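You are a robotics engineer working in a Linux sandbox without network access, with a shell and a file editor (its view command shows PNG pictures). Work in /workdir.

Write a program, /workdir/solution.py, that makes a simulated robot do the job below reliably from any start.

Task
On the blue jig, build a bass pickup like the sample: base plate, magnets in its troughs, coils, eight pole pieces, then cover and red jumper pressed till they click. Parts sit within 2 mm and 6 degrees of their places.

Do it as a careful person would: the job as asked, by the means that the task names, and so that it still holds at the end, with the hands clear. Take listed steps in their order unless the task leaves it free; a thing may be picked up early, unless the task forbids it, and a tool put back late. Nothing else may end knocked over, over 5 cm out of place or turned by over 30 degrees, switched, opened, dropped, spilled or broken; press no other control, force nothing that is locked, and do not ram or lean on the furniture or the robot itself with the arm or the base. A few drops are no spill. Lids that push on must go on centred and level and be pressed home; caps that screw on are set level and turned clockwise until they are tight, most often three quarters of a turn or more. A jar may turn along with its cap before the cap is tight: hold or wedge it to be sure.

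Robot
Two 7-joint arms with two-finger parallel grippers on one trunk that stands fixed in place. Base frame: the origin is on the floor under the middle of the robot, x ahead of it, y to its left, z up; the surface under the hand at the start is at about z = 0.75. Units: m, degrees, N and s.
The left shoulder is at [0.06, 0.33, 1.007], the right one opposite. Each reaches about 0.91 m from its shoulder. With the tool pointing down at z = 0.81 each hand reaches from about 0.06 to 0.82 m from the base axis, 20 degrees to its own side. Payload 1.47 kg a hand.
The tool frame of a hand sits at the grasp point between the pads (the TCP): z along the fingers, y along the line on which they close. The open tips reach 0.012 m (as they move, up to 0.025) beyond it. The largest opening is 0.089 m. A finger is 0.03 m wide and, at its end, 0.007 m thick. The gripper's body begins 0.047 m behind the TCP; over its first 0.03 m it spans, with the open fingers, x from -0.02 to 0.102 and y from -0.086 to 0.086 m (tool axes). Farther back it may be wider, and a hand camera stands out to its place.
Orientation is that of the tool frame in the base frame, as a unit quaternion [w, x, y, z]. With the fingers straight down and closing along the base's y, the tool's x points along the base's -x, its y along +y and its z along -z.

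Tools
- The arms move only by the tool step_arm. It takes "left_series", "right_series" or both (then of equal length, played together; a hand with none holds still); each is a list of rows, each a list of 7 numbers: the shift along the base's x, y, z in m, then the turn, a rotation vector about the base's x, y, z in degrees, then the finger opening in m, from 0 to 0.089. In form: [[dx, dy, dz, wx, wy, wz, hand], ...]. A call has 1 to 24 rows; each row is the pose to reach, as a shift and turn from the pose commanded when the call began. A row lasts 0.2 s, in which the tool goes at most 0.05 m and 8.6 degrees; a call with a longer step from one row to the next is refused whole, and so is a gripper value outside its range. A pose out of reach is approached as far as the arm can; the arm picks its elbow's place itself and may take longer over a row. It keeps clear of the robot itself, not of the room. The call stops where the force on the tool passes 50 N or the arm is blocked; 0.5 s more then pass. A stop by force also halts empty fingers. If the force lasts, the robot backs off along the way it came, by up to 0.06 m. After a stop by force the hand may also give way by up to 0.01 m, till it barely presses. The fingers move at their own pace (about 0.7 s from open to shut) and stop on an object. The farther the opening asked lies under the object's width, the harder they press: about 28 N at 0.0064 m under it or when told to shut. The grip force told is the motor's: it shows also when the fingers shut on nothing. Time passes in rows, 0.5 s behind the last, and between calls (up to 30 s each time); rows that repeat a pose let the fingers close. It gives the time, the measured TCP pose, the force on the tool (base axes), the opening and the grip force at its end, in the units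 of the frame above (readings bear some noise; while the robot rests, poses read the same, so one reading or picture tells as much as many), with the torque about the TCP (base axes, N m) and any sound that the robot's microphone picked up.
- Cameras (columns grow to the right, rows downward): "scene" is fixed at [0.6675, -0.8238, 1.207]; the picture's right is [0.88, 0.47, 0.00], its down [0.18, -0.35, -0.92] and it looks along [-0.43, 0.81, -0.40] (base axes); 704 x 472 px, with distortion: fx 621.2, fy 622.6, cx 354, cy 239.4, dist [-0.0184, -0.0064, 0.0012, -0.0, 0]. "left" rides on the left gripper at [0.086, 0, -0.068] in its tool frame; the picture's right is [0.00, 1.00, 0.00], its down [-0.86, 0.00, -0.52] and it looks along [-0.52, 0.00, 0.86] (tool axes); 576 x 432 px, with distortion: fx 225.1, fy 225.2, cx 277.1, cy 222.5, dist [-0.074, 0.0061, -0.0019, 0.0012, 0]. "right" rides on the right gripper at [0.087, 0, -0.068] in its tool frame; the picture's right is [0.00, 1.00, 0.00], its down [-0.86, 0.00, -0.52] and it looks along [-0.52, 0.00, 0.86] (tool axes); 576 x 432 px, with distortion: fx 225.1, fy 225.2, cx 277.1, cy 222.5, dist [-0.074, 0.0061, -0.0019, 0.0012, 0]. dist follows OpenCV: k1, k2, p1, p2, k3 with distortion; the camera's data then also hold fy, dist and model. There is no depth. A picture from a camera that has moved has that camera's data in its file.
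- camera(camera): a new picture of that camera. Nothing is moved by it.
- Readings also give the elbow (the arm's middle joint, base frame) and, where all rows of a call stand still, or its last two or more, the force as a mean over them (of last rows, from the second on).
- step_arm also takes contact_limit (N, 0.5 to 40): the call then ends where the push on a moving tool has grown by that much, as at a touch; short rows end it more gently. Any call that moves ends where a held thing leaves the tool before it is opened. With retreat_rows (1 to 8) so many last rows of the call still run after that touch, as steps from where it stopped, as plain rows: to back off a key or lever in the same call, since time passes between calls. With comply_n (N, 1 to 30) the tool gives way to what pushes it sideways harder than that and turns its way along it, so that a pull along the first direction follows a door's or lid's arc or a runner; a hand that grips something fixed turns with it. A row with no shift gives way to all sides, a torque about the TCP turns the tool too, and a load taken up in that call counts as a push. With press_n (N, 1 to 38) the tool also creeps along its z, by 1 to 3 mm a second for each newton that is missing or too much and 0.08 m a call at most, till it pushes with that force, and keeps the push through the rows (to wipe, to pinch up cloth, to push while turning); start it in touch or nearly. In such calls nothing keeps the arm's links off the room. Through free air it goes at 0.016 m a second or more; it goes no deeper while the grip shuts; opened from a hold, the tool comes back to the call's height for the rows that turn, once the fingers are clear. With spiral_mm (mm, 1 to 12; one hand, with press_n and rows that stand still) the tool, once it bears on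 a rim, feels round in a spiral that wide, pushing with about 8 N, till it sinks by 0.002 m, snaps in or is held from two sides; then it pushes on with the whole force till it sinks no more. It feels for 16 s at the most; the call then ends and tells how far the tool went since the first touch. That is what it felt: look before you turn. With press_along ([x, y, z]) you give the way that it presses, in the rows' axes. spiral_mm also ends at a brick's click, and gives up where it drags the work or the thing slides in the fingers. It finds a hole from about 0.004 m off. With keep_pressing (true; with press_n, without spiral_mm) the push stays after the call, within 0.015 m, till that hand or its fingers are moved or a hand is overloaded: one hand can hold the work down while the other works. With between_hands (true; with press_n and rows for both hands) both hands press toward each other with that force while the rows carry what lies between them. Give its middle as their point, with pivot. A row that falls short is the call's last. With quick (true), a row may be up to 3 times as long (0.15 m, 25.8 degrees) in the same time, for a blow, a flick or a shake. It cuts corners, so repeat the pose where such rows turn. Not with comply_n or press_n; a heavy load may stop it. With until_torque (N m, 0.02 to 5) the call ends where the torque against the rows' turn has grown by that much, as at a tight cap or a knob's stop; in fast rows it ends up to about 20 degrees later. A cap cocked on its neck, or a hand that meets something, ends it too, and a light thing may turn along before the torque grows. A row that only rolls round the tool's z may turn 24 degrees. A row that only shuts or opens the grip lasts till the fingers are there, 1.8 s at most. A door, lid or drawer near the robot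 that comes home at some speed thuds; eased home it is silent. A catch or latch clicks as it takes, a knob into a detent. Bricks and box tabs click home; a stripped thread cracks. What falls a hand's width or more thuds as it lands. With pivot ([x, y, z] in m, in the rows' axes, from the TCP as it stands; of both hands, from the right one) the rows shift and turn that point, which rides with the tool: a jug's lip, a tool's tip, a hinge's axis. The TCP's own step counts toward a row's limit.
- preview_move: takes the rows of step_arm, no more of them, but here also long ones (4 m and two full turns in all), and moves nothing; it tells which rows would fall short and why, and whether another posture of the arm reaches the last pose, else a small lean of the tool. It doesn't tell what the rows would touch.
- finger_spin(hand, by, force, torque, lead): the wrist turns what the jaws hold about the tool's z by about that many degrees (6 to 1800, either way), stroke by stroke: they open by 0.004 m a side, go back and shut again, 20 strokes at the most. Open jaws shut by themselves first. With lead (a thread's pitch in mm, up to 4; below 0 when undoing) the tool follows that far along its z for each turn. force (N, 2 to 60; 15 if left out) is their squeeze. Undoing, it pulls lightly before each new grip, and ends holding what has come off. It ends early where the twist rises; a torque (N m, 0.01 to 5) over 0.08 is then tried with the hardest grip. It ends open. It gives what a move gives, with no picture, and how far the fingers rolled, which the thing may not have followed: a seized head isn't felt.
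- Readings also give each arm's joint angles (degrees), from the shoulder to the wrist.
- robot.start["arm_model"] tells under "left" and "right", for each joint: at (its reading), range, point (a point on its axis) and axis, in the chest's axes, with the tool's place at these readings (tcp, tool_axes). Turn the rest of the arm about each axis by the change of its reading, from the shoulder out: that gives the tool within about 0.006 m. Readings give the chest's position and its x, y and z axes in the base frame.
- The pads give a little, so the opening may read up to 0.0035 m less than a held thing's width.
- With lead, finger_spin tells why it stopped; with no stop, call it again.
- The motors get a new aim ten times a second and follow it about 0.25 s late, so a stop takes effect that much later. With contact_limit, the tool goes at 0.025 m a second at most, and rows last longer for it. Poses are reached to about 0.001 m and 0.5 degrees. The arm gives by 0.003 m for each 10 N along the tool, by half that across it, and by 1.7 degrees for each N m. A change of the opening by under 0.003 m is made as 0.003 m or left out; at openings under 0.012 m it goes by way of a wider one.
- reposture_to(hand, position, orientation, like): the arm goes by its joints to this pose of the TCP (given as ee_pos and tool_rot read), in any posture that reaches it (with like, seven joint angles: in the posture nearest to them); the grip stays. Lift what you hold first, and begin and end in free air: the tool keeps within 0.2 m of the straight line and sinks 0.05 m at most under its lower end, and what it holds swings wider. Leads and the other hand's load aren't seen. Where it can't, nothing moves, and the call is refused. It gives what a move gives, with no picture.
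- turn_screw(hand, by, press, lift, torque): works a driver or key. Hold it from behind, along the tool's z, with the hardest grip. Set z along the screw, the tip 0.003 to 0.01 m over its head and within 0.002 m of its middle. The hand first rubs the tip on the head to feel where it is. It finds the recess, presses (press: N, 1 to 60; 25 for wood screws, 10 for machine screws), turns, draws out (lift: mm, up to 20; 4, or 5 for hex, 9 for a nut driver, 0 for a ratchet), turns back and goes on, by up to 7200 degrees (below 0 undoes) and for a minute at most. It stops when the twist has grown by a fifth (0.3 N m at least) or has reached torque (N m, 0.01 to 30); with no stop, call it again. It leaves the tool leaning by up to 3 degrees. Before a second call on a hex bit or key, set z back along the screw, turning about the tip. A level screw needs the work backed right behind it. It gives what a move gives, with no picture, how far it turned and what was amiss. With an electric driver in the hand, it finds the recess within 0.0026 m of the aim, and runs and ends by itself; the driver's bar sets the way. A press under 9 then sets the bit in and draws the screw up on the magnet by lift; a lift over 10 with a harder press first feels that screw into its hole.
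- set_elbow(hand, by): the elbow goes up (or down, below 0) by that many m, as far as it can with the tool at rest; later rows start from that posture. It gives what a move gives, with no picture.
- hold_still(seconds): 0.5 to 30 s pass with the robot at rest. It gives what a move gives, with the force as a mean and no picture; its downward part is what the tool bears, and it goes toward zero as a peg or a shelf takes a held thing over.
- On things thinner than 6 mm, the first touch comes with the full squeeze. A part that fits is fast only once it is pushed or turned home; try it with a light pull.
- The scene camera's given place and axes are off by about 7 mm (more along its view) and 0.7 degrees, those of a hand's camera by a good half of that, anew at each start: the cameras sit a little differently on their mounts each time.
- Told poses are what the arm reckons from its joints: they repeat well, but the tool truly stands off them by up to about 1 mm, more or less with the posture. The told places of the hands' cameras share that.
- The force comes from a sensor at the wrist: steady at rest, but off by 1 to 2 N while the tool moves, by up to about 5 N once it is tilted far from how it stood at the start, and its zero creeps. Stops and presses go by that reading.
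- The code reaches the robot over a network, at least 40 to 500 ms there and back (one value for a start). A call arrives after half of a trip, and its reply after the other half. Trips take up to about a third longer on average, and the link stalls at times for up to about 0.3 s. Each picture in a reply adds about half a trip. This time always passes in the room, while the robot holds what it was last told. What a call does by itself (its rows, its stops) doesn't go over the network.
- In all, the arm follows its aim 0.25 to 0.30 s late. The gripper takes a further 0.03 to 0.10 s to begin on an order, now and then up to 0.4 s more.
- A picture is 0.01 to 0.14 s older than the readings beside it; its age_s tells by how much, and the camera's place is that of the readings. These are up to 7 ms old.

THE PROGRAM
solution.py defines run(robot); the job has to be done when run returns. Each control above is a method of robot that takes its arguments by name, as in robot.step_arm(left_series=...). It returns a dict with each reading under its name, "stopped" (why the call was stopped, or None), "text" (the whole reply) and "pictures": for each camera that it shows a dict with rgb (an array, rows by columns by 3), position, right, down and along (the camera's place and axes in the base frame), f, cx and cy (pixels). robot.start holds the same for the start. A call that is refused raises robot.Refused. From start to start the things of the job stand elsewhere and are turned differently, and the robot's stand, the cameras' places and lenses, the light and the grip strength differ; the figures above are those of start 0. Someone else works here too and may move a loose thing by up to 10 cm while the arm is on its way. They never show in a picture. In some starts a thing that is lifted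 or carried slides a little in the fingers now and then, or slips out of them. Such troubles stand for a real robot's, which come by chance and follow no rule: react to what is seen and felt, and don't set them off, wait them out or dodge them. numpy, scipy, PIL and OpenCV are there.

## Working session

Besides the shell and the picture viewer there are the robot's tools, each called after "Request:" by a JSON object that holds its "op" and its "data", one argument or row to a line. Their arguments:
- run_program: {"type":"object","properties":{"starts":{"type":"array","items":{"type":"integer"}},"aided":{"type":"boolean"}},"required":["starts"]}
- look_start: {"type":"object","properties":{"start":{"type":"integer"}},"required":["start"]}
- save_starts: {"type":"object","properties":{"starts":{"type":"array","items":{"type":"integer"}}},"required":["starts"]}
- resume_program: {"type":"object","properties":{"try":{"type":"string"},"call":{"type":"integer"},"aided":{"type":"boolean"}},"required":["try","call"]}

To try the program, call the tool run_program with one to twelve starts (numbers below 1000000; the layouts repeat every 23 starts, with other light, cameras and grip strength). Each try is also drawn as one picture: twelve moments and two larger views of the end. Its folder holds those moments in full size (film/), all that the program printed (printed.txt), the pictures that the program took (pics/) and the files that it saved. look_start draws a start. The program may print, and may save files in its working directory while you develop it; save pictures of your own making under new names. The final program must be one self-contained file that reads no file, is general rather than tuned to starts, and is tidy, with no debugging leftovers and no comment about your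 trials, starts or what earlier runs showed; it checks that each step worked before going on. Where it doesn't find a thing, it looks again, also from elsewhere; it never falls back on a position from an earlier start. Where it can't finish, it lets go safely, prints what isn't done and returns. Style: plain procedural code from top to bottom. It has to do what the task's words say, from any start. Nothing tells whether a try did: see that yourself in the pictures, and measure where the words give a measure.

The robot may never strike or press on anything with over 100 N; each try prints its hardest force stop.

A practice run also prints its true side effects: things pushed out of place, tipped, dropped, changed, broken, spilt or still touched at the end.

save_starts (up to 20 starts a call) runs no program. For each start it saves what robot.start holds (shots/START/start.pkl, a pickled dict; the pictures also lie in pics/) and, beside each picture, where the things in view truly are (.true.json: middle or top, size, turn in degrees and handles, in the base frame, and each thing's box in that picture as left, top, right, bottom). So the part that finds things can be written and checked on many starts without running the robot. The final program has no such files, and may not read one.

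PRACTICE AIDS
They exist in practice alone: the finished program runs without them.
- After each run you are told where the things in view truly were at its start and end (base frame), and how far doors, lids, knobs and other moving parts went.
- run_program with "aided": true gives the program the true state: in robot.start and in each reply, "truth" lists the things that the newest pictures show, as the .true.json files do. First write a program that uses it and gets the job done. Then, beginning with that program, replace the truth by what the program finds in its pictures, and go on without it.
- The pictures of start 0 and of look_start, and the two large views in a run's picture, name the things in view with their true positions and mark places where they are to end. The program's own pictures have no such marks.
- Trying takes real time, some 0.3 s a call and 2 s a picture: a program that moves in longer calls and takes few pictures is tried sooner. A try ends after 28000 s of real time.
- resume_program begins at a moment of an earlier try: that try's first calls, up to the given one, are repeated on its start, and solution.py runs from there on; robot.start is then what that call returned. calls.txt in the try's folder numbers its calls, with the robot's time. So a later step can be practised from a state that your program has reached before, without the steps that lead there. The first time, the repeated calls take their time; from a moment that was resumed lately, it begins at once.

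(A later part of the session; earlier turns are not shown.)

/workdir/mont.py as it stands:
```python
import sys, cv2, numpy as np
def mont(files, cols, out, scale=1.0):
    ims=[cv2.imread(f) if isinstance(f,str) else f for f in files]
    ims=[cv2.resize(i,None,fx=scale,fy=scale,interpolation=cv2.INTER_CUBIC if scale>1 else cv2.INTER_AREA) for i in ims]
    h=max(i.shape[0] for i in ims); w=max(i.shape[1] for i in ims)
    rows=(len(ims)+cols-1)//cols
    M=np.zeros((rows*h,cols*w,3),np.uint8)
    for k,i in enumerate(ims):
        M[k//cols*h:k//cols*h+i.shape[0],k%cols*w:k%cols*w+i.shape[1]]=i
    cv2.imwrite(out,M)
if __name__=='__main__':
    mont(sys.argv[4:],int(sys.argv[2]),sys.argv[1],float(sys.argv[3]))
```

View /workdir/v/a.png

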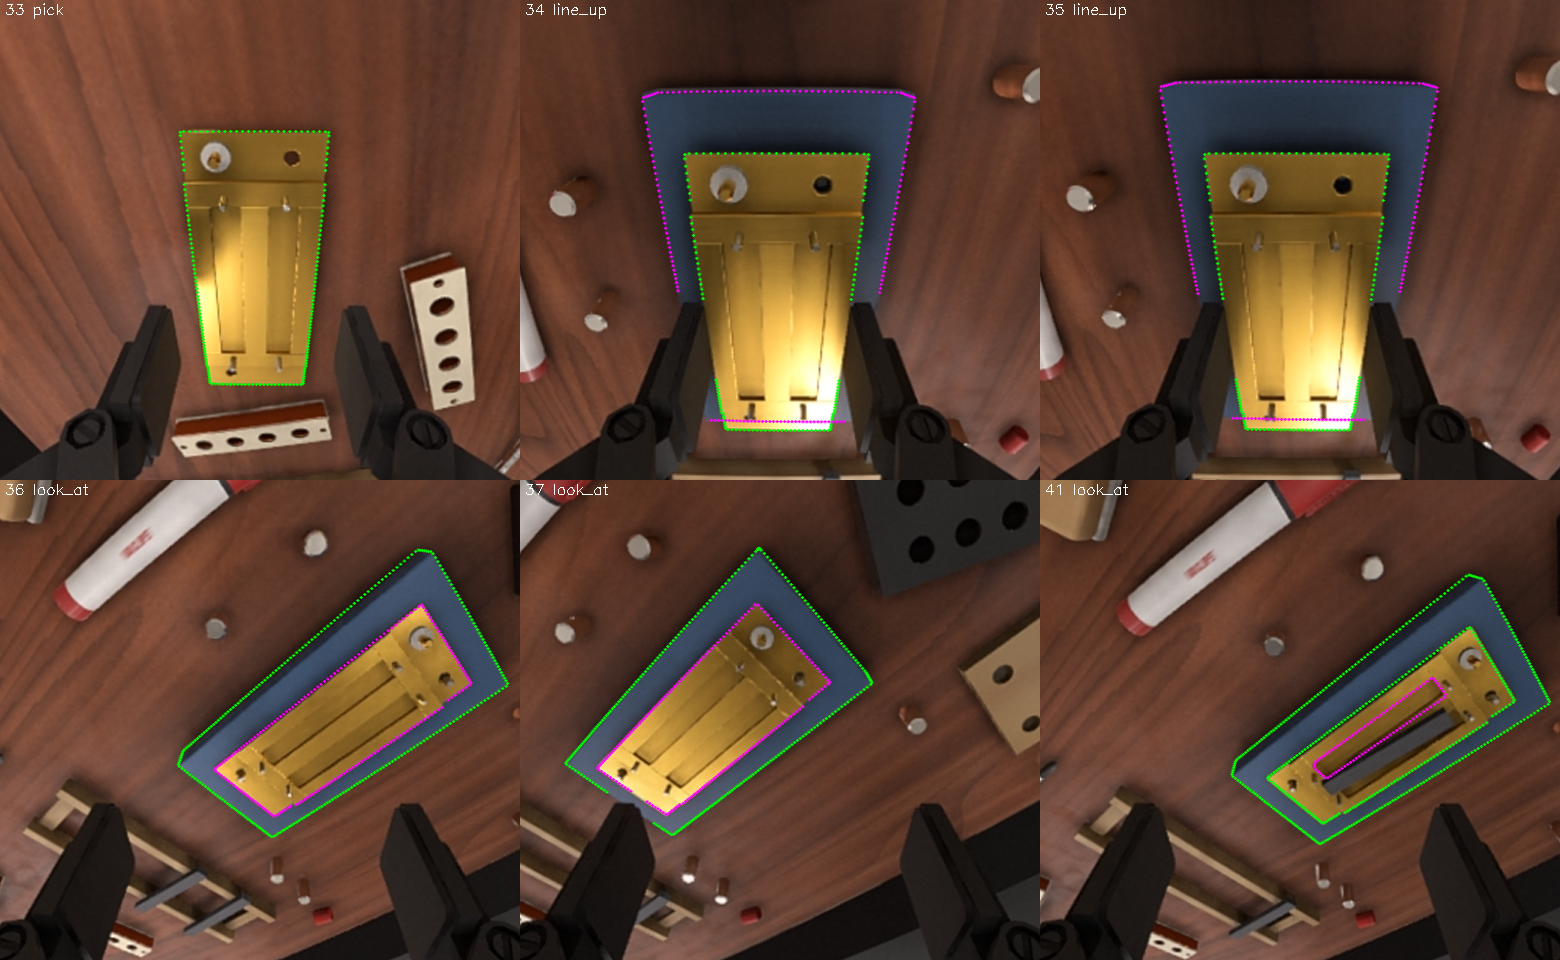

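```bash
cd /workdir && wc -l src/*.py dev.py lib.py && cat src/a_base.py
```

```text
  220 src/a_base.py
  204 src/b_cam.py
  114 src/c_parts.py
  112 src/d_bench.py
  117 src/e_locate.py
  161 src/f_plan.py
  130 src/g_act.py
   62 src/h_main.py
   62 dev.py
   73 lib.py
 1255 total
"""Builds a bass pickup on the blue jig. Lengths are in metres, angles in degrees."""
import math

import cv2
import numpy as np
from scipy.spatial.transform import Rotation

MM = 0.001
UP = np.array([0.0, 0.0, 1.0])
HANDS = ("left", "right")
TABLE = 0.75
OPEN = 0.089
CARRY_HEIGHT = TABLE + 0.056
FULL_STRETCH = 0.644
CAMERA_PLACE = np.array([0.086, 0.0, -0.068])
CAMERA_AXIS = np.array([-0.515, 0.0, 0.857])

state = {}


# ---------------------------------------------------------------- frames

def frame(x=0.0, y=0.0, z=0.0, yaw=0.0, pitch=0.0, roll=0.0):
    (cy, sy), (cp, sp), (cr, sr) = ((math.cos(angle), math.sin(angle)) for angle in map(math.radians, (yaw, pitch, roll)))
    return np.array([[cy * cp, cy * sp * sr - sy * cr, cy * sp * cr + sy * sr, x],
                     [sy * cp, sy * sp * sr + cy * cr, sy * sp * cr - cy * sr, y],
                     [-sp, cp * sr, cp * cr, z], [0, 0, 0, 1]])


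def hand_frame(point, yaw, tilt=0.0):
    """Fingers down with the camera toward `yaw`; a positive tilt raises the camera's side."""
    return frame(*point, yaw=yaw, pitch=-tilt, roll=180.0)


def nudge(step):
    """The small motion of a shift and a rotation vector in radians."""
    pose = np.eye(4)
    pose[:3, :3] = cv2.Rodrigues(np.array(step[3:6], float))[0]
    pose[:3, 3] = step[:3]
    return pose


def shifted(pose, shift):
    pose = pose.copy()
    pose[:3, 3] += shift
    return pose


def apply(pose, points):
    return np.asarray(points) @ pose[:3, :3].T + pose[:3, 3]


def inverse(pose):
    return np.linalg.inv(pose)


def norm(vectors):
    return np.linalg.norm(vectors, axis=-1)


def unit(vectors):
    return vectors / np.maximum(norm(vectors), 1e-9)[..., None]


def wrap(angle):
    return (angle + 180.0) % 360.0 - 180.0


def heading(vector):
    return float(np.degrees(np.arctan2(vector[1], vector[0])))


def turn_between(start, end):
    return Rotation.from_matrix(end[:3, :3] @ start[:3, :3].T).as_rotvec(degrees=True)


def apart(one, other):
    """The distance of two poses over the table."""
    return float(norm(one[:2, 3] - other[:2, 3]))


# ---------------------------------------------------------------- the arms

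def tip_length(gap):
    """How far the fingertips stand beyond the TCP; they swing on 55 mm links."""
    return float(np.sqrt(0.055 ** 2 - (gap / 2 - 0.0089) ** 2)) - 0.0294


def lowest(pose, gap):
    """The height of the fingertips' lowest corner."""
    return float(apply(pose, [[x, y, tip_length(gap)] for x in (-0.015, 0.015) for y in (-gap / 2, gap / 2)])[:, 2].min())


def raised(pose, below=0.0):
    """The pose, lifted as far as it takes to pass over everything on the bench."""
    return shifted(pose, UP * max(CARRY_HEIGHT + below - lowest(pose, 0.02), 0))


def posture(hand, pose):
    """The distance from shoulder to wrist at a pose, and the degrees of roll that the last joint has left."""
    centre = (pose[:3, 3] - 0.247 * pose[:3, 2] - state["shoulder"][hand]) @ pose[:3, :3]
    span = math.hypot(math.hypot(centre[0], centre[1]) - 0.076, centre[2])
    return span, 162 - abs(math.degrees(math.atan2(centre[1], centre[0]))) - 36 * abs(pose[2, 0])


def reachable(hand, pose, spare=0.0):
    span, roll = posture(hand, pose)
    return 0.19 < span < FULL_STRETCH - spare and roll > 0


def bearing(hand, point):
    return heading(point[:2] - state["shoulder"][hand][:2])


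def drawn_in(hand, pose):
    """The pose, moved toward the shoulder as far as the arm's length demands."""
    for _ in range(3):
        excess = max(posture(hand, pose)[0] - FULL_STRETCH, 0.0)
        pose = shifted(pose, -excess * np.append(unit(pose[:2, 3] - state["shoulder"][hand][:2]), 0))
    return pose


def measured(hand):
    w, x, y, z = state["reading"][hand + "_tool_rot"]
    pose = frame(*state["reading"][hand + "_ee_pos"])
    pose[:3, :3] = Rotation.from_quat([x, y, z, w]).as_matrix()
    return pose


def finger_gap(hand):
    return state["reading"][hand + "_finger_gap"]


def play(hand, poses, **options):
    """Sends one row per pose. Returns why the arm stopped, or None."""
    for first in range(0, len(poses), 24):
        chunk, start = poses[first:first + 24], state["aim"][hand]
        rows = [[*(pose[:3, 3] - start[:3, 3]).tolist(), *turn_between(start, pose).tolist(),
                 float(state["gap"][hand])] for pose in chunk]
        reply = state["reading"] = state["robot"].step_arm(**{hand + "_series": rows}, **options)
        state["heard"] += reply["text"].lower()
        state["aim"][hand], here = chunk[-1], measured(hand)
        if reply["stopped"] or norm(here[:3, 3] - chunk[-1][:3, 3]) > 0.015:
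            state["aim"][hand] = here
            return reply["stopped"] or "fell short"
    return None


def rows_between(hand, start, end, step=0.04):
    """Poses on a straight line, turning the way round that the last joint allows."""
    yaws = [heading(pose[:3, 1]) + 90 for pose in (start, end)]
    bearings = [bearing(hand, pose[:3, 3]) for pose in (start, end)]
    spin = wrap(yaws[1] - bearings[1]) - wrap(yaws[0] - bearings[0]) + wrap(bearings[1] - bearings[0])
    leans = [frame(yaw=-yaw) @ pose for yaw, pose in zip(yaws, (start, end))]
    lean, shift = turn_between(*leans), end[:3, 3] - start[:3, 3]
    count = max(1, int(np.ceil(max(norm(shift) / step, np.hypot(spin, norm(lean)) / 7.2))))
    poses = []
    for part in np.arange(1, count + 1) / count:
        pose = frame(yaw=yaws[0] + spin * part) @ nudge([0, 0, 0, *np.radians(lean * part)]) @ leans[0]
        pose[:3, 3] = start[:3, 3] + shift * part
        poses.append(pose)
    return poses


def move(hand, end, step=0.04, rest=1, **options):
    return play(hand, rows_between(hand, state["aim"][hand], end, step) + [end] * rest, **options)


def set_fingers(hand, gap):
    state["gap"][hand] = gap
    return play(hand, [state["aim"][hand]] * 3)


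def travel(hand, end, gap=None, below=0.0):
    """Up, across and down to a pose; `below` is how far a load hangs under the fingertips."""
    other = HANDS[hand == "left"]
    if state["busy"] == other:
        park(other)
    state["busy"] = hand
    start = state["aim"][hand]
    over_start, over_end = (drawn_in(hand, raised(pose, below)) for pose in (start, end))
    rise = rows_between(hand, start, over_start, 0.025) if over_start[2, 3] > start[2, 3] + MM else []
    across = [drawn_in(hand, raised(pose, below)) for pose in rows_between(hand, over_start, over_end, 0.036)]
    descent = rows_between(hand, over_end, end, 0.025) if over_end[2, 3] > end[2, 3] + MM else []
    if gap is not None and abs(gap - state["gap"][hand]) > MM:
        if rise:
            play(hand, rise)
        rise, state["gap"][hand] = [], gap
        across += [across[-1]] * max(0, 4 - len(across))
    return play(hand, rise + across + descent + [(across + descent)[-1]] * 2)


def park(hand):
    state["busy"] = hand
    point = state["shoulder"][hand] + [0.27, 0.2 if hand == "left" else -0.2, -0.02]
    travel(hand, hand_frame(point, bearing(hand, point)))
    state["busy"] = None


def unfold(hand, pose):
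    """Takes the arm by its joints to a pose, with the elbow up."""
    x, y, z, w = Rotation.from_matrix(pose[:3, :3]).as_quat()
    state["reading"] = state["robot"].reposture_to(
        hand=hand, position=pose[:3, 3].tolist(), orientation=[w, x, y, z], like=[0, -10, 0, 110, 0, 70, 0])
    state["aim"][hand] = measured(hand)


def pointing_at(hand, point, distance, spare=0.01):
    """The most upright pose in reach whose fingers point at a spot from a distance."""
    for tilt in range(0, 56, 5):
        pose = hand_frame(point, bearing(hand, point), tilt) @ frame(z=-distance)
        if reachable(hand, pose, spare):
            return pose
    return drawn_in(hand, hand_frame(point, bearing(hand, point), 45) @ frame(z=-distance))


def nearer_hand(point):
    return min(HANDS, key=lambda hand: norm(point[:2] - state["shoulder"][hand][:2]))
```

```bash
cd /workdir && cat src/b_cam.py src/c_parts.py
```

```text
# ---------------------------------------------------------------- pictures

def take_view(hand):
    picture = state["robot"].camera(camera=hand)["pictures"][hand]
    return make_view(hand, picture, measured(hand), finger_gap(hand))


def make_view(hand, picture, tool, gap):
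    told = frame(*picture["position"])
    told[:3, :3] = Rotation.from_matrix(np.array([picture[k] for k in ("right", "down", "along")]).T).as_matrix()
    return {"hand": hand, "rgb": picture["rgb"], "told": told, "tool": tool, "gap": gap,
            "focus": np.array([picture["f"], picture["fy"]]), "centre": np.array([picture["cx"], picture["cy"]]),
            "dist": picture["dist"], "blockers": hand_boxes(tool, gap)}


def camera_pose(view):
    return view["told"] @ state["mount"][view["hand"]]


def colours(view):
    return view["rgb"].astype(np.float32) * state["gain"][view["hand"]]


def share_of(view, *shades):
    """How well each pixel fits a shade: bounds on log red/green, log green/blue and brightness."""
    red, green, blue = cv2.split(cv2.log(colours(view) + 8))
    traits, best = (red - green, green - blue, (red + green + blue) / 3), 0
    for reddish, greenish, bright in shades:
        bounds = (reddish, greenish, np.log(np.add(bright, 8)).tolist())
        margins = [np.minimum(trait - low, high - trait) for trait, (low, high) in zip(traits, bounds)]
        best = np.maximum(best, np.clip(np.minimum.reduce(margins) / 0.08 + 0.5, 0, 1))
    return best


def project(view, points, camera=None):
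    local = apply(inverse(camera_pose(view) if camera is None else camera), points)
    depth = np.maximum(local[..., 2], MM)
    x, y = np.clip(local[..., 0] / depth, -3, 3), np.clip(local[..., 1] / depth, -3, 3)
    k1, k2, p1, p2 = view["dist"][:4]
    square = x * x + y * y
    radial = 1 + square * (k1 + k2 * square)
    bent = np.stack([x * radial + 2 * p1 * x * y + p2 * (square + 2 * x * x),
                     y * radial + 2 * p2 * x * y + p1 * (square + 2 * y * y)], -1)
    return bent * view["focus"] + view["centre"]


def sample(image, pixels):
    pixels = pixels.astype(np.float32)
    return cv2.remap(image, pixels[..., 0], pixels[..., 1], cv2.INTER_LINEAR, borderMode=cv2.BORDER_REPLICATE)


def hand_boxes(tool, gap):
    """Boxes (pose, half sizes) round the fingers and their links."""
    tip, boxes = tip_length(gap), []
    for side in (-1, 1):
        boxes.append((tool @ frame(0, side * (gap / 2 + 0.005), tip - 0.029), np.array([0.017, 0.006, 0.031])))
        boxes.append((tool @ frame(0, side * (gap / 2 + 0.01), tip - 0.046), np.array([0.02, 0.011, 0.026])))
        boxes.append((tool @ frame(0, side * (gap / 4 + 0.043), tip - 0.075), np.array([0.022, 0.043 - gap / 4, 0.027])))
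    return boxes


def visible(view, points, blockers=()):
    """Which points lie in the picture with no box between them and the camera."""
    pixels, eye = project(view, points), camera_pose(view)[:3, 3]
    seen = (pixels.min(-1) > 3) & (pixels[..., 0] < view["rgb"].shape[1] - 4) & (pixels[..., 1] < 395)
    for pose, half in [*view["blockers"], *blockers]:
        origin = apply(inverse(pose), eye)
        way = (points - eye) @ pose[:3, :3] + 1e-12
        one, other = (-half - origin) / way, (half - origin) / way
        enter, leave = np.minimum(one, other).max(-1), np.maximum(one, other).min(-1)
        seen &= ~((enter < leave) & (enter < 1) & (leave > 0))
    return seen


def plan_grid(centre, half_length, half_width, cell):
    """Points in the plane of a pose; columns run along its x, rows along its y."""
    x, y = np.meshgrid(*(np.arange(-round(half / cell), round(half / cell) + 1) * cell for half in (half_length, half_width)))
    return apply(centre, np.stack([x, y, 0 * x], -1))


def from_above(view, image, grid):
    """An image's values on a grid of points, and how sharply the view shows each of them (0 if not at all)."""
    coarse, size = grid[::3, ::3], grid.shape[1::-1]
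    rays = camera_pose(view)[:3, 3] - coarse
    sharpness = visible(view, coarse) * rays[..., 2] / norm(rays) ** 3
    sharpness = cv2.resize(cv2.erode(sharpness, np.ones((2, 2))), None, fx=3, fy=3, interpolation=cv2.INTER_NEAREST)
    return sample(image, project(view, grid)), sharpness[:size[1], :size[0]]


def mean_at(views, points, picture):
    """The mean of `picture(view)` at those of the points that the views show."""
    values = np.concatenate([sample(picture(view), project(view, points)[None])[0][visible(view, points)] for view in views])
    return float(values.mean()) if len(values) else 0.0


# ---------------------------------------------------------------- fitting a part's edges to pictures
# An outline has one row per edge point: its place, the edge's direction, the way out of the part, the normals of
# the two faces that meet there, and the mix of red, green and blue that falls on the way out.
# A point counts in a picture where just one of its two faces is turned to the camera.

def edge(start, end, outward, one, other, mix):
    count = max(1, int(norm(end - start) / 2))
    points = start + (end - start) * ((np.arange(count) + 0.5) / count)[:, None]
    return np.hstack([points * MM, np.tile(np.r_[unit(end - start), outward, one, other, mix], (count, 1))])


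def box(half_length, half_width):
    return np.array([[1, -1, 0], [1, 1, 0], [-1, 1, 0], [-1, -1, 0]]) * [half_length, half_width, 0]


def circle(radius, x=0.0, y=0.0):
    angles = np.arange(16) * np.pi / 8
    return np.stack([np.cos(angles), np.sin(angles), 0 * angles], -1) * radius * 1.02 + [x, y, 0]


def sides(corners):
    ends = np.roll(corners, -1, 0)
    normals = unit(np.cross(ends - corners, UP))
    return zip(corners, ends, normals, np.roll(normals, -1, 0))


def rim(corners, top, mix):
    """The edges of a top face; sizes in mm."""
    return np.vstack([edge(start + top * UP, end + top * UP, out, UP, 0 * UP, mix) for start, end, out, _ in sides(corners)])


def prism(corners, top, mix):
    """The edges of an upright body that can stand out against its background; sizes in mm."""
    rows = []
    for start, end, out, following in sides(corners):
        rows += [edge(start + top * UP, end + top * UP, out + UP, UP, out, mix), edge(start, end, out - UP, -UP, out, mix),
                 edge(end, end + top * UP, out + following, out, following, mix)]
    return np.vstack(rows)


def carried(pose, outline):
    """An outline as it lies in another frame."""
    directions = (outline[:, 3:15].reshape(-1, 3) @ pose[:3, :3].T).reshape(-1, 12)
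    return np.hstack([apply(pose, outline[:, :3]), directions, outline[:, 15:]])


def find_edges(view, image, outline, pose, window, blockers):
    """For each visible outline point, the strongest fall of colour across it within `window` pixels."""
    placed = carried(pose, outline)
    one, other = (np.sum(placed[:, k:k + 3] * (camera_pose(view)[:3, 3] - placed[:, :3]), -1) > 0 for k in (9, 12))
    keep = (one != other) & visible(view, placed[:, :3], blockers)
    if not keep.any():
        return None
    placed = placed[keep]
    pixels = project(view, placed[:, :3])
    along, out = (project(view, placed[:, :3] + 1e-4 * placed[:, k:k + 3]) - pixels for k in (3, 6))
    along = unit(along)
    across = along[:, ::-1] * [1, -1]
    across *= np.sign(np.sum(across * out, -1) + 1e-12)[:, None]
    offsets = np.arange(-window - 1.5, window + 1.6, 0.5)
    lines = pixels[:, None] + offsets[None, :, None] * across[:, None]
    profile = sum(sample(image, lines + k * along[:, None]) for k in (-1, 0, 1)) / 3
    profile = np.einsum("nkc,nc->nk", profile, placed[:, 15:])
    fall = profile[:, :-4] - profile[:, 4:]
    offsets = offsets[2:-2]
    best = 1 + np.argmax((fall * (1 - 0.4 * (offsets / (window + 0.5)) ** 2))[:, 1:-1], 1)
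    before, peak, after = (fall[np.arange(len(best)), best + k] for k in (-1, 0, 1))
    shift = offsets[best] + np.clip(0.25 * (after - before) / np.maximum(2 * peak - before - after, 1e-3), -0.5, 0.5)
    return outline[keep, :3], pixels + shift[:, None] * across, across, np.clip((peak - 5) / 15, 0, 1)


def fit(outline, views, pose, leeway, windows=(6, 3, 2, 2), blockers=(), mount=False):
    """Moves a pose, and with `mount` the camera on its hand too, until the outline lies on the edges.

    `leeway` is the expected error of the six freedoms (mm and degrees, in the part's axes).
    Returns the pose and the share of the visible points that lie on an edge.
    """
    hand, images = views[0]["hand"], [colours(view) for view in views]
    leeway = np.r_[leeway, [4, 4, 4, 0.6, 0.6, 0.6] if mount else []]
    spread = leeway * np.resize(np.repeat([MM, np.pi / 180], 3), len(leeway))
    start, start_mount, step = pose, state["mount"][hand], np.zeros(len(spread))

    def misses(step, edges):
        offset = start_mount @ nudge(step[6:] * spread[6:]) if mount else None
        return np.concatenate([
            np.sum((project(view, apply(start @ nudge(step * spread), points),
                            view["told"] @ offset if mount else None) - found) * across, -1)
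            for view, points, found, across, _ in edges])

    for window in windows:
        edges = [(view, *found) for view, image in zip(views, images)
                 if (found := find_edges(view, image, outline, pose, window, blockers))]
        if not edges:
            return start, 0.0
        strength = np.concatenate([found[4] for found in edges])
        miss = misses(step, edges)
        slopes = np.stack([(misses(step + 0.01 * axis, edges) - miss) / 0.01 for axis in np.eye(len(step))], -1)
        change = np.zeros(len(step))
        for scale in (window, window / 2, window / 4, window / 4):
            weight = strength / (1 + ((miss + slopes @ change) / scale) ** 2) ** 2
            normal = slopes.T * weight @ slopes + np.eye(len(step))
            change = -np.linalg.solve(normal, slopes.T * weight @ miss + step)
        step, miss = step + change, miss + slopes @ change
        pose = start @ nudge(step * spread)
        if mount:
            state["mount"][hand] = start_mount @ nudge(step[6:] * spread[6:])
    return pose, float(np.mean((np.abs(miss) < 1.0) & (strength > 0.4)))


# ---------------------------------------------------------------- the parts
# A part's frame sits in the middle of its underside, with x along its length. Sizes here are in mm.

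ANY = (-9, 9)
WOOD = (0.3, 0.66), (0.06, 0.42), (15, 150)
TAN = (0.1, 0.3), (0.16, 0.45), (70, 220)
BLUE = (-9, -0.12), (-9, -0.15), (25, 250)
BRASS = (-0.1, 0.4), (0.42, 1.2), (45, 400)
GLARE = (-0.2, 0.25), (-0.2, 0.8), (235, 900)
STEEL = (-0.1, 0.13), (-0.2, 0.04), (68, 160)
CREAM = (-0.08, 0.17), (-0.05, 0.19), (135, 900)
SILVER = (-0.2, 0.17), (-0.22, 0.11), (118, 900)
BLACK = (-0.2, 0.17), (-0.25, 0.07), (-4, 125)
RED = (0.7, 9), (-0.3, 0.3), (45, 220)

BLUER = np.array([-0.7, 0.0, 0.7])
YELLOWER = np.array([-0.35, 1.0, -0.55])
GREYER = np.array([-0.6, -0.4, 0.75])
WHITER = np.array([0.0, 0.2, 0.4])
REDDER = np.array([0.5, -0.85, 0.0])

BORES = [(x, 0) for x in (-28.5, -9.5, 9.5, 28.5)]
POLE_PLACES = [(x, y) for y in (11.5, -11.5) for x, _ in BORES]
TERMINAL = np.array([57.0, 13.0, 2.5]) * MM


def define(name, size, shades, outline, **more):
    return {"name": name, "size": np.array(size) * MM, "shades": shades, "outline": outline,
            "holes": [], "round": False, "bases": (0,), "ground": [WOOD, TAN, BLUE], **more}


def lying(part, outline, **more):
    """A round part on its side, its top toward +x; `upright` is its standing frame as seen from the lying one."""
    width, _, height = part["size"]
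    upright = frame(-height / 2, 0, width / 2, pitch=90)
    return define(part["name"], np.array([height, width, width]) / MM, part["shades"],
                  carried(upright, part["outline"]) if outline is None else outline, upright=upright, **more)


FLANGE, FRAME = prism(box(65, 25), 1.5, YELLOWER), prism(box(48.5, 25), 3.5, YELLOWER)
JIG = define("jig", (160, 80, 15), [BLUE], prism(box(80, 40), 15, BLUER), ground=[WOOD, TAN])
SAMPLE = define("sample", (96, 48, 31), [BLACK], rim(box(48, 24), 31, GREYER), holes=POLE_PLACES,
                ground=[WOOD, TAN, BRASS, CREAM])
PLATE = define("base plate", (130, 50, 3.5), [BRASS, GLARE], bases=(4,), outline=np.vstack(
    [FLANGE[(abs(FLANGE[:, 0]) > 0.05) | (FLANGE[:, 2] == 0)], FRAME[(abs(FRAME[:, 1]) > 0.0249) & (FRAME[:, 2] > 0.003)]]))
MAGNET = define("magnet", (76, 10, 5), [STEEL], prism(box(38, 5), 5, GREYER), bases=(12, 0))
COIL = define("coil", (90, 21, 13), [CREAM], holes=BORES, outline=np.vstack(
    [rim(box(45, 10.5), 13, WHITER), *(rim(circle(5.1, *bore), 13, -WHITER) for bore in BORES)]))
POLE = define("pole piece", (9.5, 9.5, 18), [SILVER], rim(circle(4.3), 17.7, WHITER), round=True)
COVER = define("cover", (96, 48, 18), [BLACK], prism(box(48, 24), 18, GREYER))
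JUMPER = define("red jumper", (12, 12, 15), [RED], prism(circle(6), 15, REDDER), round=True)
LYING_POLE = lying(POLE, rim(box(8.5, 3), 8, WHITER), corner=13.5 * MM, lean=-26)
LYING_JUMPER = lying(JUMPER, None, corner=10.5 * MM, lean=-20)


# ---------------------------------------------------------------- finding parts

def beyond(part, points):
    """How far points, given in a part's frame, lie outside its footprint (below 0 inside)."""
    if part["round"]:
        return norm(points[..., :2]) - part["size"][0] / 2
    return (np.abs(points[..., :2]) - part["size"][:2] / 2).max(-1)


def body(part, pose, margin=0.0):
    """The box (pose, half sizes) that a part fills."""
    return pose @ frame(z=part["size"][2] / 2), part["size"] / 2 + margin


def level(pose, height=TABLE):
    return frame(*pose[:2, 3], height, heading(pose[:3, 0]))


def slant(pose):
    return float(np.degrees(np.arccos(np.clip(pose[2, 2], -1, 1))))


def stencils(part, yaw, cell):
    """Weights that average over a part's top face, less its holes, and over a band around it."""
    reach = norm(part["size"][:2]) / 2 + 0.007
    points = plan_grid(frame(yaw=-yaw), reach, reach, cell)
    outside = beyond(part, points)
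    hole = np.min([norm(points[..., :2] - np.multiply(place, MM)) for place in part["holes"]] + [outside + 1], 0)
    face, band = (outside < -0.0012) & (hole > 0.0062), (outside > 0.001) & (outside < 0.006)
    return ((face / face.sum() - 0.8 * (hole < 0.004) / max((hole < 0.004).sum(), 1)).astype(np.float32),
            (band / band.sum()).astype(np.float32))


def search(part, views, centre, half_length, half_width, bases=None, least=0.4):
    """Places in an area where the views show a part's shade and shape on bare ground, as (score, pose), best first."""
    cell, found = max(0.001, min(0.003, part["size"][0] / 40)), []
    images = [cv2.merge([share_of(view, *part["shades"]), share_of(view, *part["ground"])]) for view in views]
    yaws = [0] if part["round"] else np.arange(0, 180, 6 if part["size"][0] > 0.05 else 15)
    for base in np.multiply(bases or part["bases"], MM):
        top = TABLE + base + part["size"][2] * (0.75 if "upright" in part else 1)
        grid, total, weight = plan_grid(level(centre, top), half_length, half_width, cell), 0, 1e-9
        for view, image in zip(views, images):
            values, sharpness = from_above(view, image, grid)
            total, weight = total + values * sharpness[..., None] ** 2, weight + sharpness[..., None] ** 2
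        shade, ground = cv2.split((total / weight).astype(np.float32))
        clutter = (shade + (1 - ground) * (weight[..., 0] > 1e-6)).astype(np.float32) / 2
        scores = np.array([cv2.filter2D(shade, -1, face, borderType=cv2.BORDER_CONSTANT) - cv2.filter2D(clutter, -1, band)
                           for face, band in (stencils(part, yaw, cell) for yaw in yaws)])
        best = scores.max(0)
        for row, column in np.argwhere((best > least) & (best == cv2.dilate(best, np.ones((7, 7))))):
            yaw = heading(centre[:3, 0]) + yaws[scores[:, row, column].argmax()]
            found.append((float(best[row, column]), frame(*grid[row, column, :2], TABLE + base, yaw)))
    kept = []
    for score, pose in sorted(found, key=lambda entry: -entry[0]):
        if all(beyond(part, apply(inverse(other), pose[:3, 3])) > 0.4 * part["size"][1] for _, other in kept):
            kept.append((score, pose))
    return kept
```

```bash
cd /workdir && cat src/d_bench.py src/e_locate.py
```

```text
# ---------------------------------------------------------------- the jig and the bench around it

JIG_TOP = 15 * MM
WOOD_COLOUR = np.array([130.0, 80.0, 62.0])
BENCH = (0.62, 0.32)
CELL = 0.002
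CLUTTER = 0.02


def find_jig():
    """Looks down from high up. The jig's x axis is made to point to the robot's right."""
    for forward, outward in ((0.42, -0.06), (0.62, -0.06), (0.42, 0.2), (0.3, -0.06)):
        found = []
        for hand in HANDS:
            point = state["shoulder"][hand] + [forward, outward if hand == "left" else -outward, 0.04]
            unfold(hand, hand_frame(point, 0, 28))
            view = take_view(hand)
            for score, pose in search(JIG, [view], frame(*camera_pose(view)[:3, 3]), 0.55, 0.55, least=0.3)[:2]:
                pose, share = fit(JIG["outline"], [view], pose, (8, 8, 2, 0.3, 0.3, 5))
                found += [(share * score / norm(pose[:3, 3] - point), pose)] * (share > 0.5)
        if found:
            jig = level(max(found, key=lambda entry: entry[0])[1])
            return jig if jig[1, 0] < 0 else jig @ frame(yaw=180)
    return None


def calibrate(hand, jig):
    """Finds how the camera sits on its hand, from a touch of the jig and views all round it."""
    top = apply(jig, [0, 0, JIG_TOP])
    over = pointing_at(hand, top, 0.07, spare=0.02)
    views = []
    for roll, along in ((-135, 0), (-45, 0), (-45, 0.06), (45, -0.06), (45, 0), (135, 0)):
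        travel(hand, drawn_in(hand, shifted(over @ frame(yaw=roll), jig[:3, 0] * along)), OPEN)
        views.append(take_view(hand))
    around = apply(jig, [[[x, y, 0] for x in np.linspace(-0.16, 0.16, 40)] for y in (-0.09, -0.06, 0.06, 0.09)])
    wood = np.vstack([sample(view["rgb"], project(view, around))[visible(view, around)] for view in views]).astype(float)
    state["gain"][hand] = (WOOD_COLOUR / np.median(wood[wood[:, 0] > 1.25 * wood[:, 1]], 0)).astype(np.float32)
    height = TABLE
    touch = pointing_at(hand, top, 0.02, spare=0.015)
    if reachable(hand, touch):
        drop = touch[2, 3] - lowest(touch, 0.02)
        touch[2, 3] = top[2] + drop
        travel(hand, shifted(touch, UP * 0.006), 0.02)
        if move(hand, shifted(touch, -UP * 0.006), step=0.001, rest=0, contact_limit=3):
            height = measured(hand)[2, 3] - drop - JIG_TOP - 0.0004
    return fit(JIG["outline"], views, level(jig, height), (8, 8, 0.02, 0.01, 0.01, 3), (16, 10, 6, 3, 2, 2), mount=True)


def cells(points):
    """Rows and columns of points in the map of heights."""
    local = apply(inverse(state["bench"]), points)[..., :2]
    index = np.round((np.clip(local, np.negative(BENCH), BENCH) + BENCH) / CELL).astype(int)
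    return index[..., 1], index[..., 0]


def carve(views, centre, half, without=None):
    """Renews the map of heights round a spot: space is empty where a view looks through it at something lower."""
    spot = np.round(apply(inverse(state["bench"]), centre)[:2] / CELL) * CELL
    grid = plan_grid(state["bench"] @ frame(*spot), half, half, CELL)
    ceilings = []
    for view in views:
        ceiling = np.full(view["rgb"].shape[:2], CLUTTER, np.float32)
        for shade, height in ((BLUE, JIG_TOP), (TAN, 0.012), (WOOD, 0.0)):
            ceiling[share_of(view, shade) > 0.3] = height
        if without is not None:
            corners = apply(without[0], np.array(np.meshgrid(*np.outer(without[1], [-1, 1]))).reshape(3, -1).T)
            cv2.fillConvexPoly(ceiling, cv2.convexHull(project(view, corners).round().astype(np.int32)), 0.0)
        ceilings.append(ceiling)
    heights, known = np.zeros(grid.shape[:2]), np.ones(grid.shape[:2], bool)
    for height in np.arange(0.002, CLUTTER, 0.0025):
        looks = [from_above(view, ceiling, grid + UP * height) for view, ceiling in zip(views, ceilings)]
        heights[np.all([(ceiling > height) | (sharpness == 0) for ceiling, sharpness in looks], 0)] = height + 0.001
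        known &= np.max([sharpness for _, sharpness in looks], 0) > 8
    for _, pole in search(POLE, views, state["bench"] @ frame(*spot), half + 0.01, half + 0.01, least=0.55):
        if without is None or np.any(np.abs(apply(inverse(without[0]), pole[:3, 3]))[:2] > without[1][:2]):
            heights[norm(grid[..., :2] - pole[:2, 3]) < 0.006] = CLUTTER
    state["heights"][cells(grid[known])] = heights[known]


def heights_at(points):
    """How high things stand on the table under some points."""
    heights = state["heights"][cells(points)]
    for part, pose, height in state["fixtures"]:
        heights = np.where(beyond(part, apply(inverse(pose), points)) < 0.002, np.maximum(heights, height), heights)
    return heights


def look_down_at(spots, distance):
    """One view of each spot, by the nearer hand."""
    views = []
    for hand in sorted(HANDS, key=lambda hand: hand != state["busy"]):
        for spot in spots:
            if nearer_hand(spot) == hand:
                travel(hand, pointing_at(hand, spot, distance), OPEN)
                views.append(take_view(hand))
    return views


def survey(wide=False):
    """Looks over the bench, for leads on the parts and for the map of heights."""
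    alongs, acrosses = (np.arange(0.42, -0.6, -0.14), (-0.13, 0.02, 0.17)) if wide else (np.arange(0.35, -0.5, -0.14), (-0.08, 0.1))
    spots = [apply(state["bench"], [along, across, 0]) for k, along in enumerate(alongs) for across in acrosses[::1 - 2 * (k % 2)]]
    state["survey"], state["tried"] = look_down_at(spots, 0.14), []
    map_bench(spots)


def map_bench(spots):
    for spot in spots:
        near = sorted(state["survey"], key=lambda view: norm(camera_pose(view)[:3, 3] - spot))
        carve(near[:5], spot, 0.11)


# ---------------------------------------------------------------- locating a loose part

def look_at(hand, point):
    """Two close views of a spot, from either side."""
    over = pointing_at(hand, point, 0.085, spare=0.02)
    poses = [drawn_in(hand, raised(over @ frame(y=side))) for side in (-0.04, 0.04)]
    views = []
    for pose in sorted(poses, key=lambda pose: apart(pose, state["aim"][hand])):
        travel(hand, pose, OPEN)
        views.append(take_view(hand))
    return views


def view_from(hand, eye, point):
    """A view of a spot with the camera near `eye`, or None if the arm cannot bring it there."""
    options = []
    for yaw in bearing(hand, point) + np.arange(-150, 151, 15):
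        for tilt in range(-30, 46, 15):
            pose = hand_frame(eye, yaw, tilt) @ frame(*-CAMERA_PLACE)
            pose = drawn_in(hand, raised(pose))
            place = apply(pose, CAMERA_PLACE)
            off_axis = np.degrees(np.arccos(unit(point - place) @ pose[:3, :3] @ CAMERA_AXIS))
            if reachable(hand, pose, -MM) and off_axis < 22 and norm(place - eye) < 0.06:
                options.append((norm(place - eye) * 3000 + off_axis + abs(tilt) + norm(turn_between(state["aim"][hand], pose)) / 4, pose))
    if not options:
        return None
    travel(hand, min(options, key=lambda entry: entry[0])[1], OPEN)
    return take_view(hand)


def refine(part, views, pose):
    """Fits a part found by its shade; one that lies about flat is set level."""
    small = part["size"][0] < 0.05
    starts = [pose @ frame(yaw=yaw) for yaw in (range(0, 180, 30) if part is LYING_JUMPER else [0])]
    leeway = (3, 3, 3, 0.01, 0.01, 0.01 if part["round"] else 12) if small else (3, 3, 4, part["size"][1] * 100, 5, 4)
    pose, share = max((fit(part["outline"], views, start, leeway, (4, 3, 2, 2) if small else (10, 6, 3, 2, 2)) for start in starts),
                      key=lambda entry: entry[1])
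    if slant(pose) < 2.5:
        base = min((TABLE, TABLE + 0.009, TABLE + 0.012, TABLE + JIG_TOP, pose[2, 3] + 0.0025), key=lambda z: abs(z - pose[2, 3]))
        pose, share = fit(part["outline"], views, level(pose, base), (1, 1, 0.6, 0.01, 0.01, leeway[5] / 3), (2, 2))
    return pose, share


def terminal_first(views, pose):
    """Turns the plate's frame so that the grey washer of the terminal lies where the drawing has it."""
    washer = TERMINAL + circle(3.6) * MM
    turns = [pose, pose @ frame(yaw=180)]
    greyness = [min([mean_at([view], apply(turn, washer), lambda view: share_of(view, SILVER)) for view in views
                     if visible(view, apply(turn, washer)).mean() > 0.7] or [0.2]) for turn in turns]
    return turns[int(np.argmax(greyness))]


def closed_end_first(hand, pose):
    """Looks into the lying jumper's ends and turns its frame so that the open one is toward -x; None if it cannot tell."""
    turns, hollows = [pose, pose @ frame(yaw=180)], [None, None]
    for k in np.argsort([apart(turn @ frame(-0.1), state["aim"][hand]) for turn in turns]):
        view = view_from(hand, apply(turns[k], [-0.11, 0, 0.135]), apply(pose, [0, 0, 0.006]))
        if view is not None:
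            seen = fit(LYING_JUMPER["outline"], [view], turns[k], (2, 2, 0.3, 0.01, 0.01, 4), (4, 3, 2))[0] @ LYING_JUMPER["upright"]
            hole, wall = (mean_at([view], apply(seen, circle(radius) * MM), lambda view: colours(view)[..., 0]) for radius in (0.8, 4.2))
            hollows[k] = hole / max(wall, 1)
            if hollows[k] < 0.6:
                break
    return None if hollows == [None, None] else turns[int(np.argmin([0.8 if value is None else value for value in hollows]))]


def leads(kinds, views, centre, half_length, half_width, bases=None):
    """Loose parts of some kinds that the views may show, as (score, part, pose)."""
    found = [(score, part, pose) for part in kinds for score, pose in search(part, views, centre, half_length, half_width, bases)]
    return sorted([entry for entry in found if all(beyond(fixture, apply(inverse(pose), entry[2][:3, 3])) > 0
                                                   for fixture, pose, _ in state["fixtures"])], key=lambda entry: -entry[0])


def inspect(kinds, point):
    """Looks closely at a spot. Returns the kind and pose of the part that lies there, or None."""
    hand = nearer_hand(point)
    views = look_at(hand, point)
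    state["tried"].append(point)
    found = leads(kinds, views, frame(*point), 0.05 + kinds[0]["size"][0], 0.05 + kinds[0]["size"][0], (0, 6, 12))
    fitted = [(score, part, *refine(part, views, pose)) for score, part, pose in found[:4] if score > 0.5]
    fitted = [(score + (0.7 if part is LYING_POLE else share) - 6 * norm(pose[:2, 3] - point[:2]), part, pose)
              for score, part, pose, share in fitted if share > 0.5 or (part is LYING_POLE and score > 0.7)]
    if not fitted:
        carve(views, point, 0.1)
        return None
    _, part, pose = max(fitted, key=lambda entry: entry[0])
    state["tried"].append(pose[:3, 3])
    carve(views, pose[:3, 3], 0.1, without=body(part, pose @ frame(z=0.002 * (part is PLATE)), 0.002))
    if part is PLATE:
        pose = terminal_first(views, pose)
    if part is LYING_JUMPER:
        pose = closed_end_first(hand, pose)
    return None if pose is None else (part, pose)


def untried(found):
    return [pose[:3, 3] for _, _, pose in found if all(norm(pose[:2, 3] - point[:2]) > 0.012 for point in state["tried"])]


def locate(kinds, hint=None):
    """Finds a loose part: where it was last seen, then round about, then by new looks over the whole bench."""
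    for surveys in range(3):
        if surveys:
            survey(wide=surveys > 1)
        found = leads(kinds, state["survey"], state["bench"], *BENCH)
        points = [hint] * (hint is not None and not surveys) + untried([entry for entry in found if entry[0] > 0.66 - 0.1 * surveys])[:3]
        for point in points:
            result = inspect(kinds, point)
            if result is None and not surveys:
                spots = [point + [x, y, 0] for x, y in ((-0.05, -0.07), (0.06, -0.07), (0.06, 0.07), (-0.05, 0.07))]
                around = untried(leads(kinds, look_down_at(spots, 0.14), frame(*point), 0.2, 0.2))
                result = inspect(kinds, around[0]) if around else None
            if result is not None:
                return result
    return None
```

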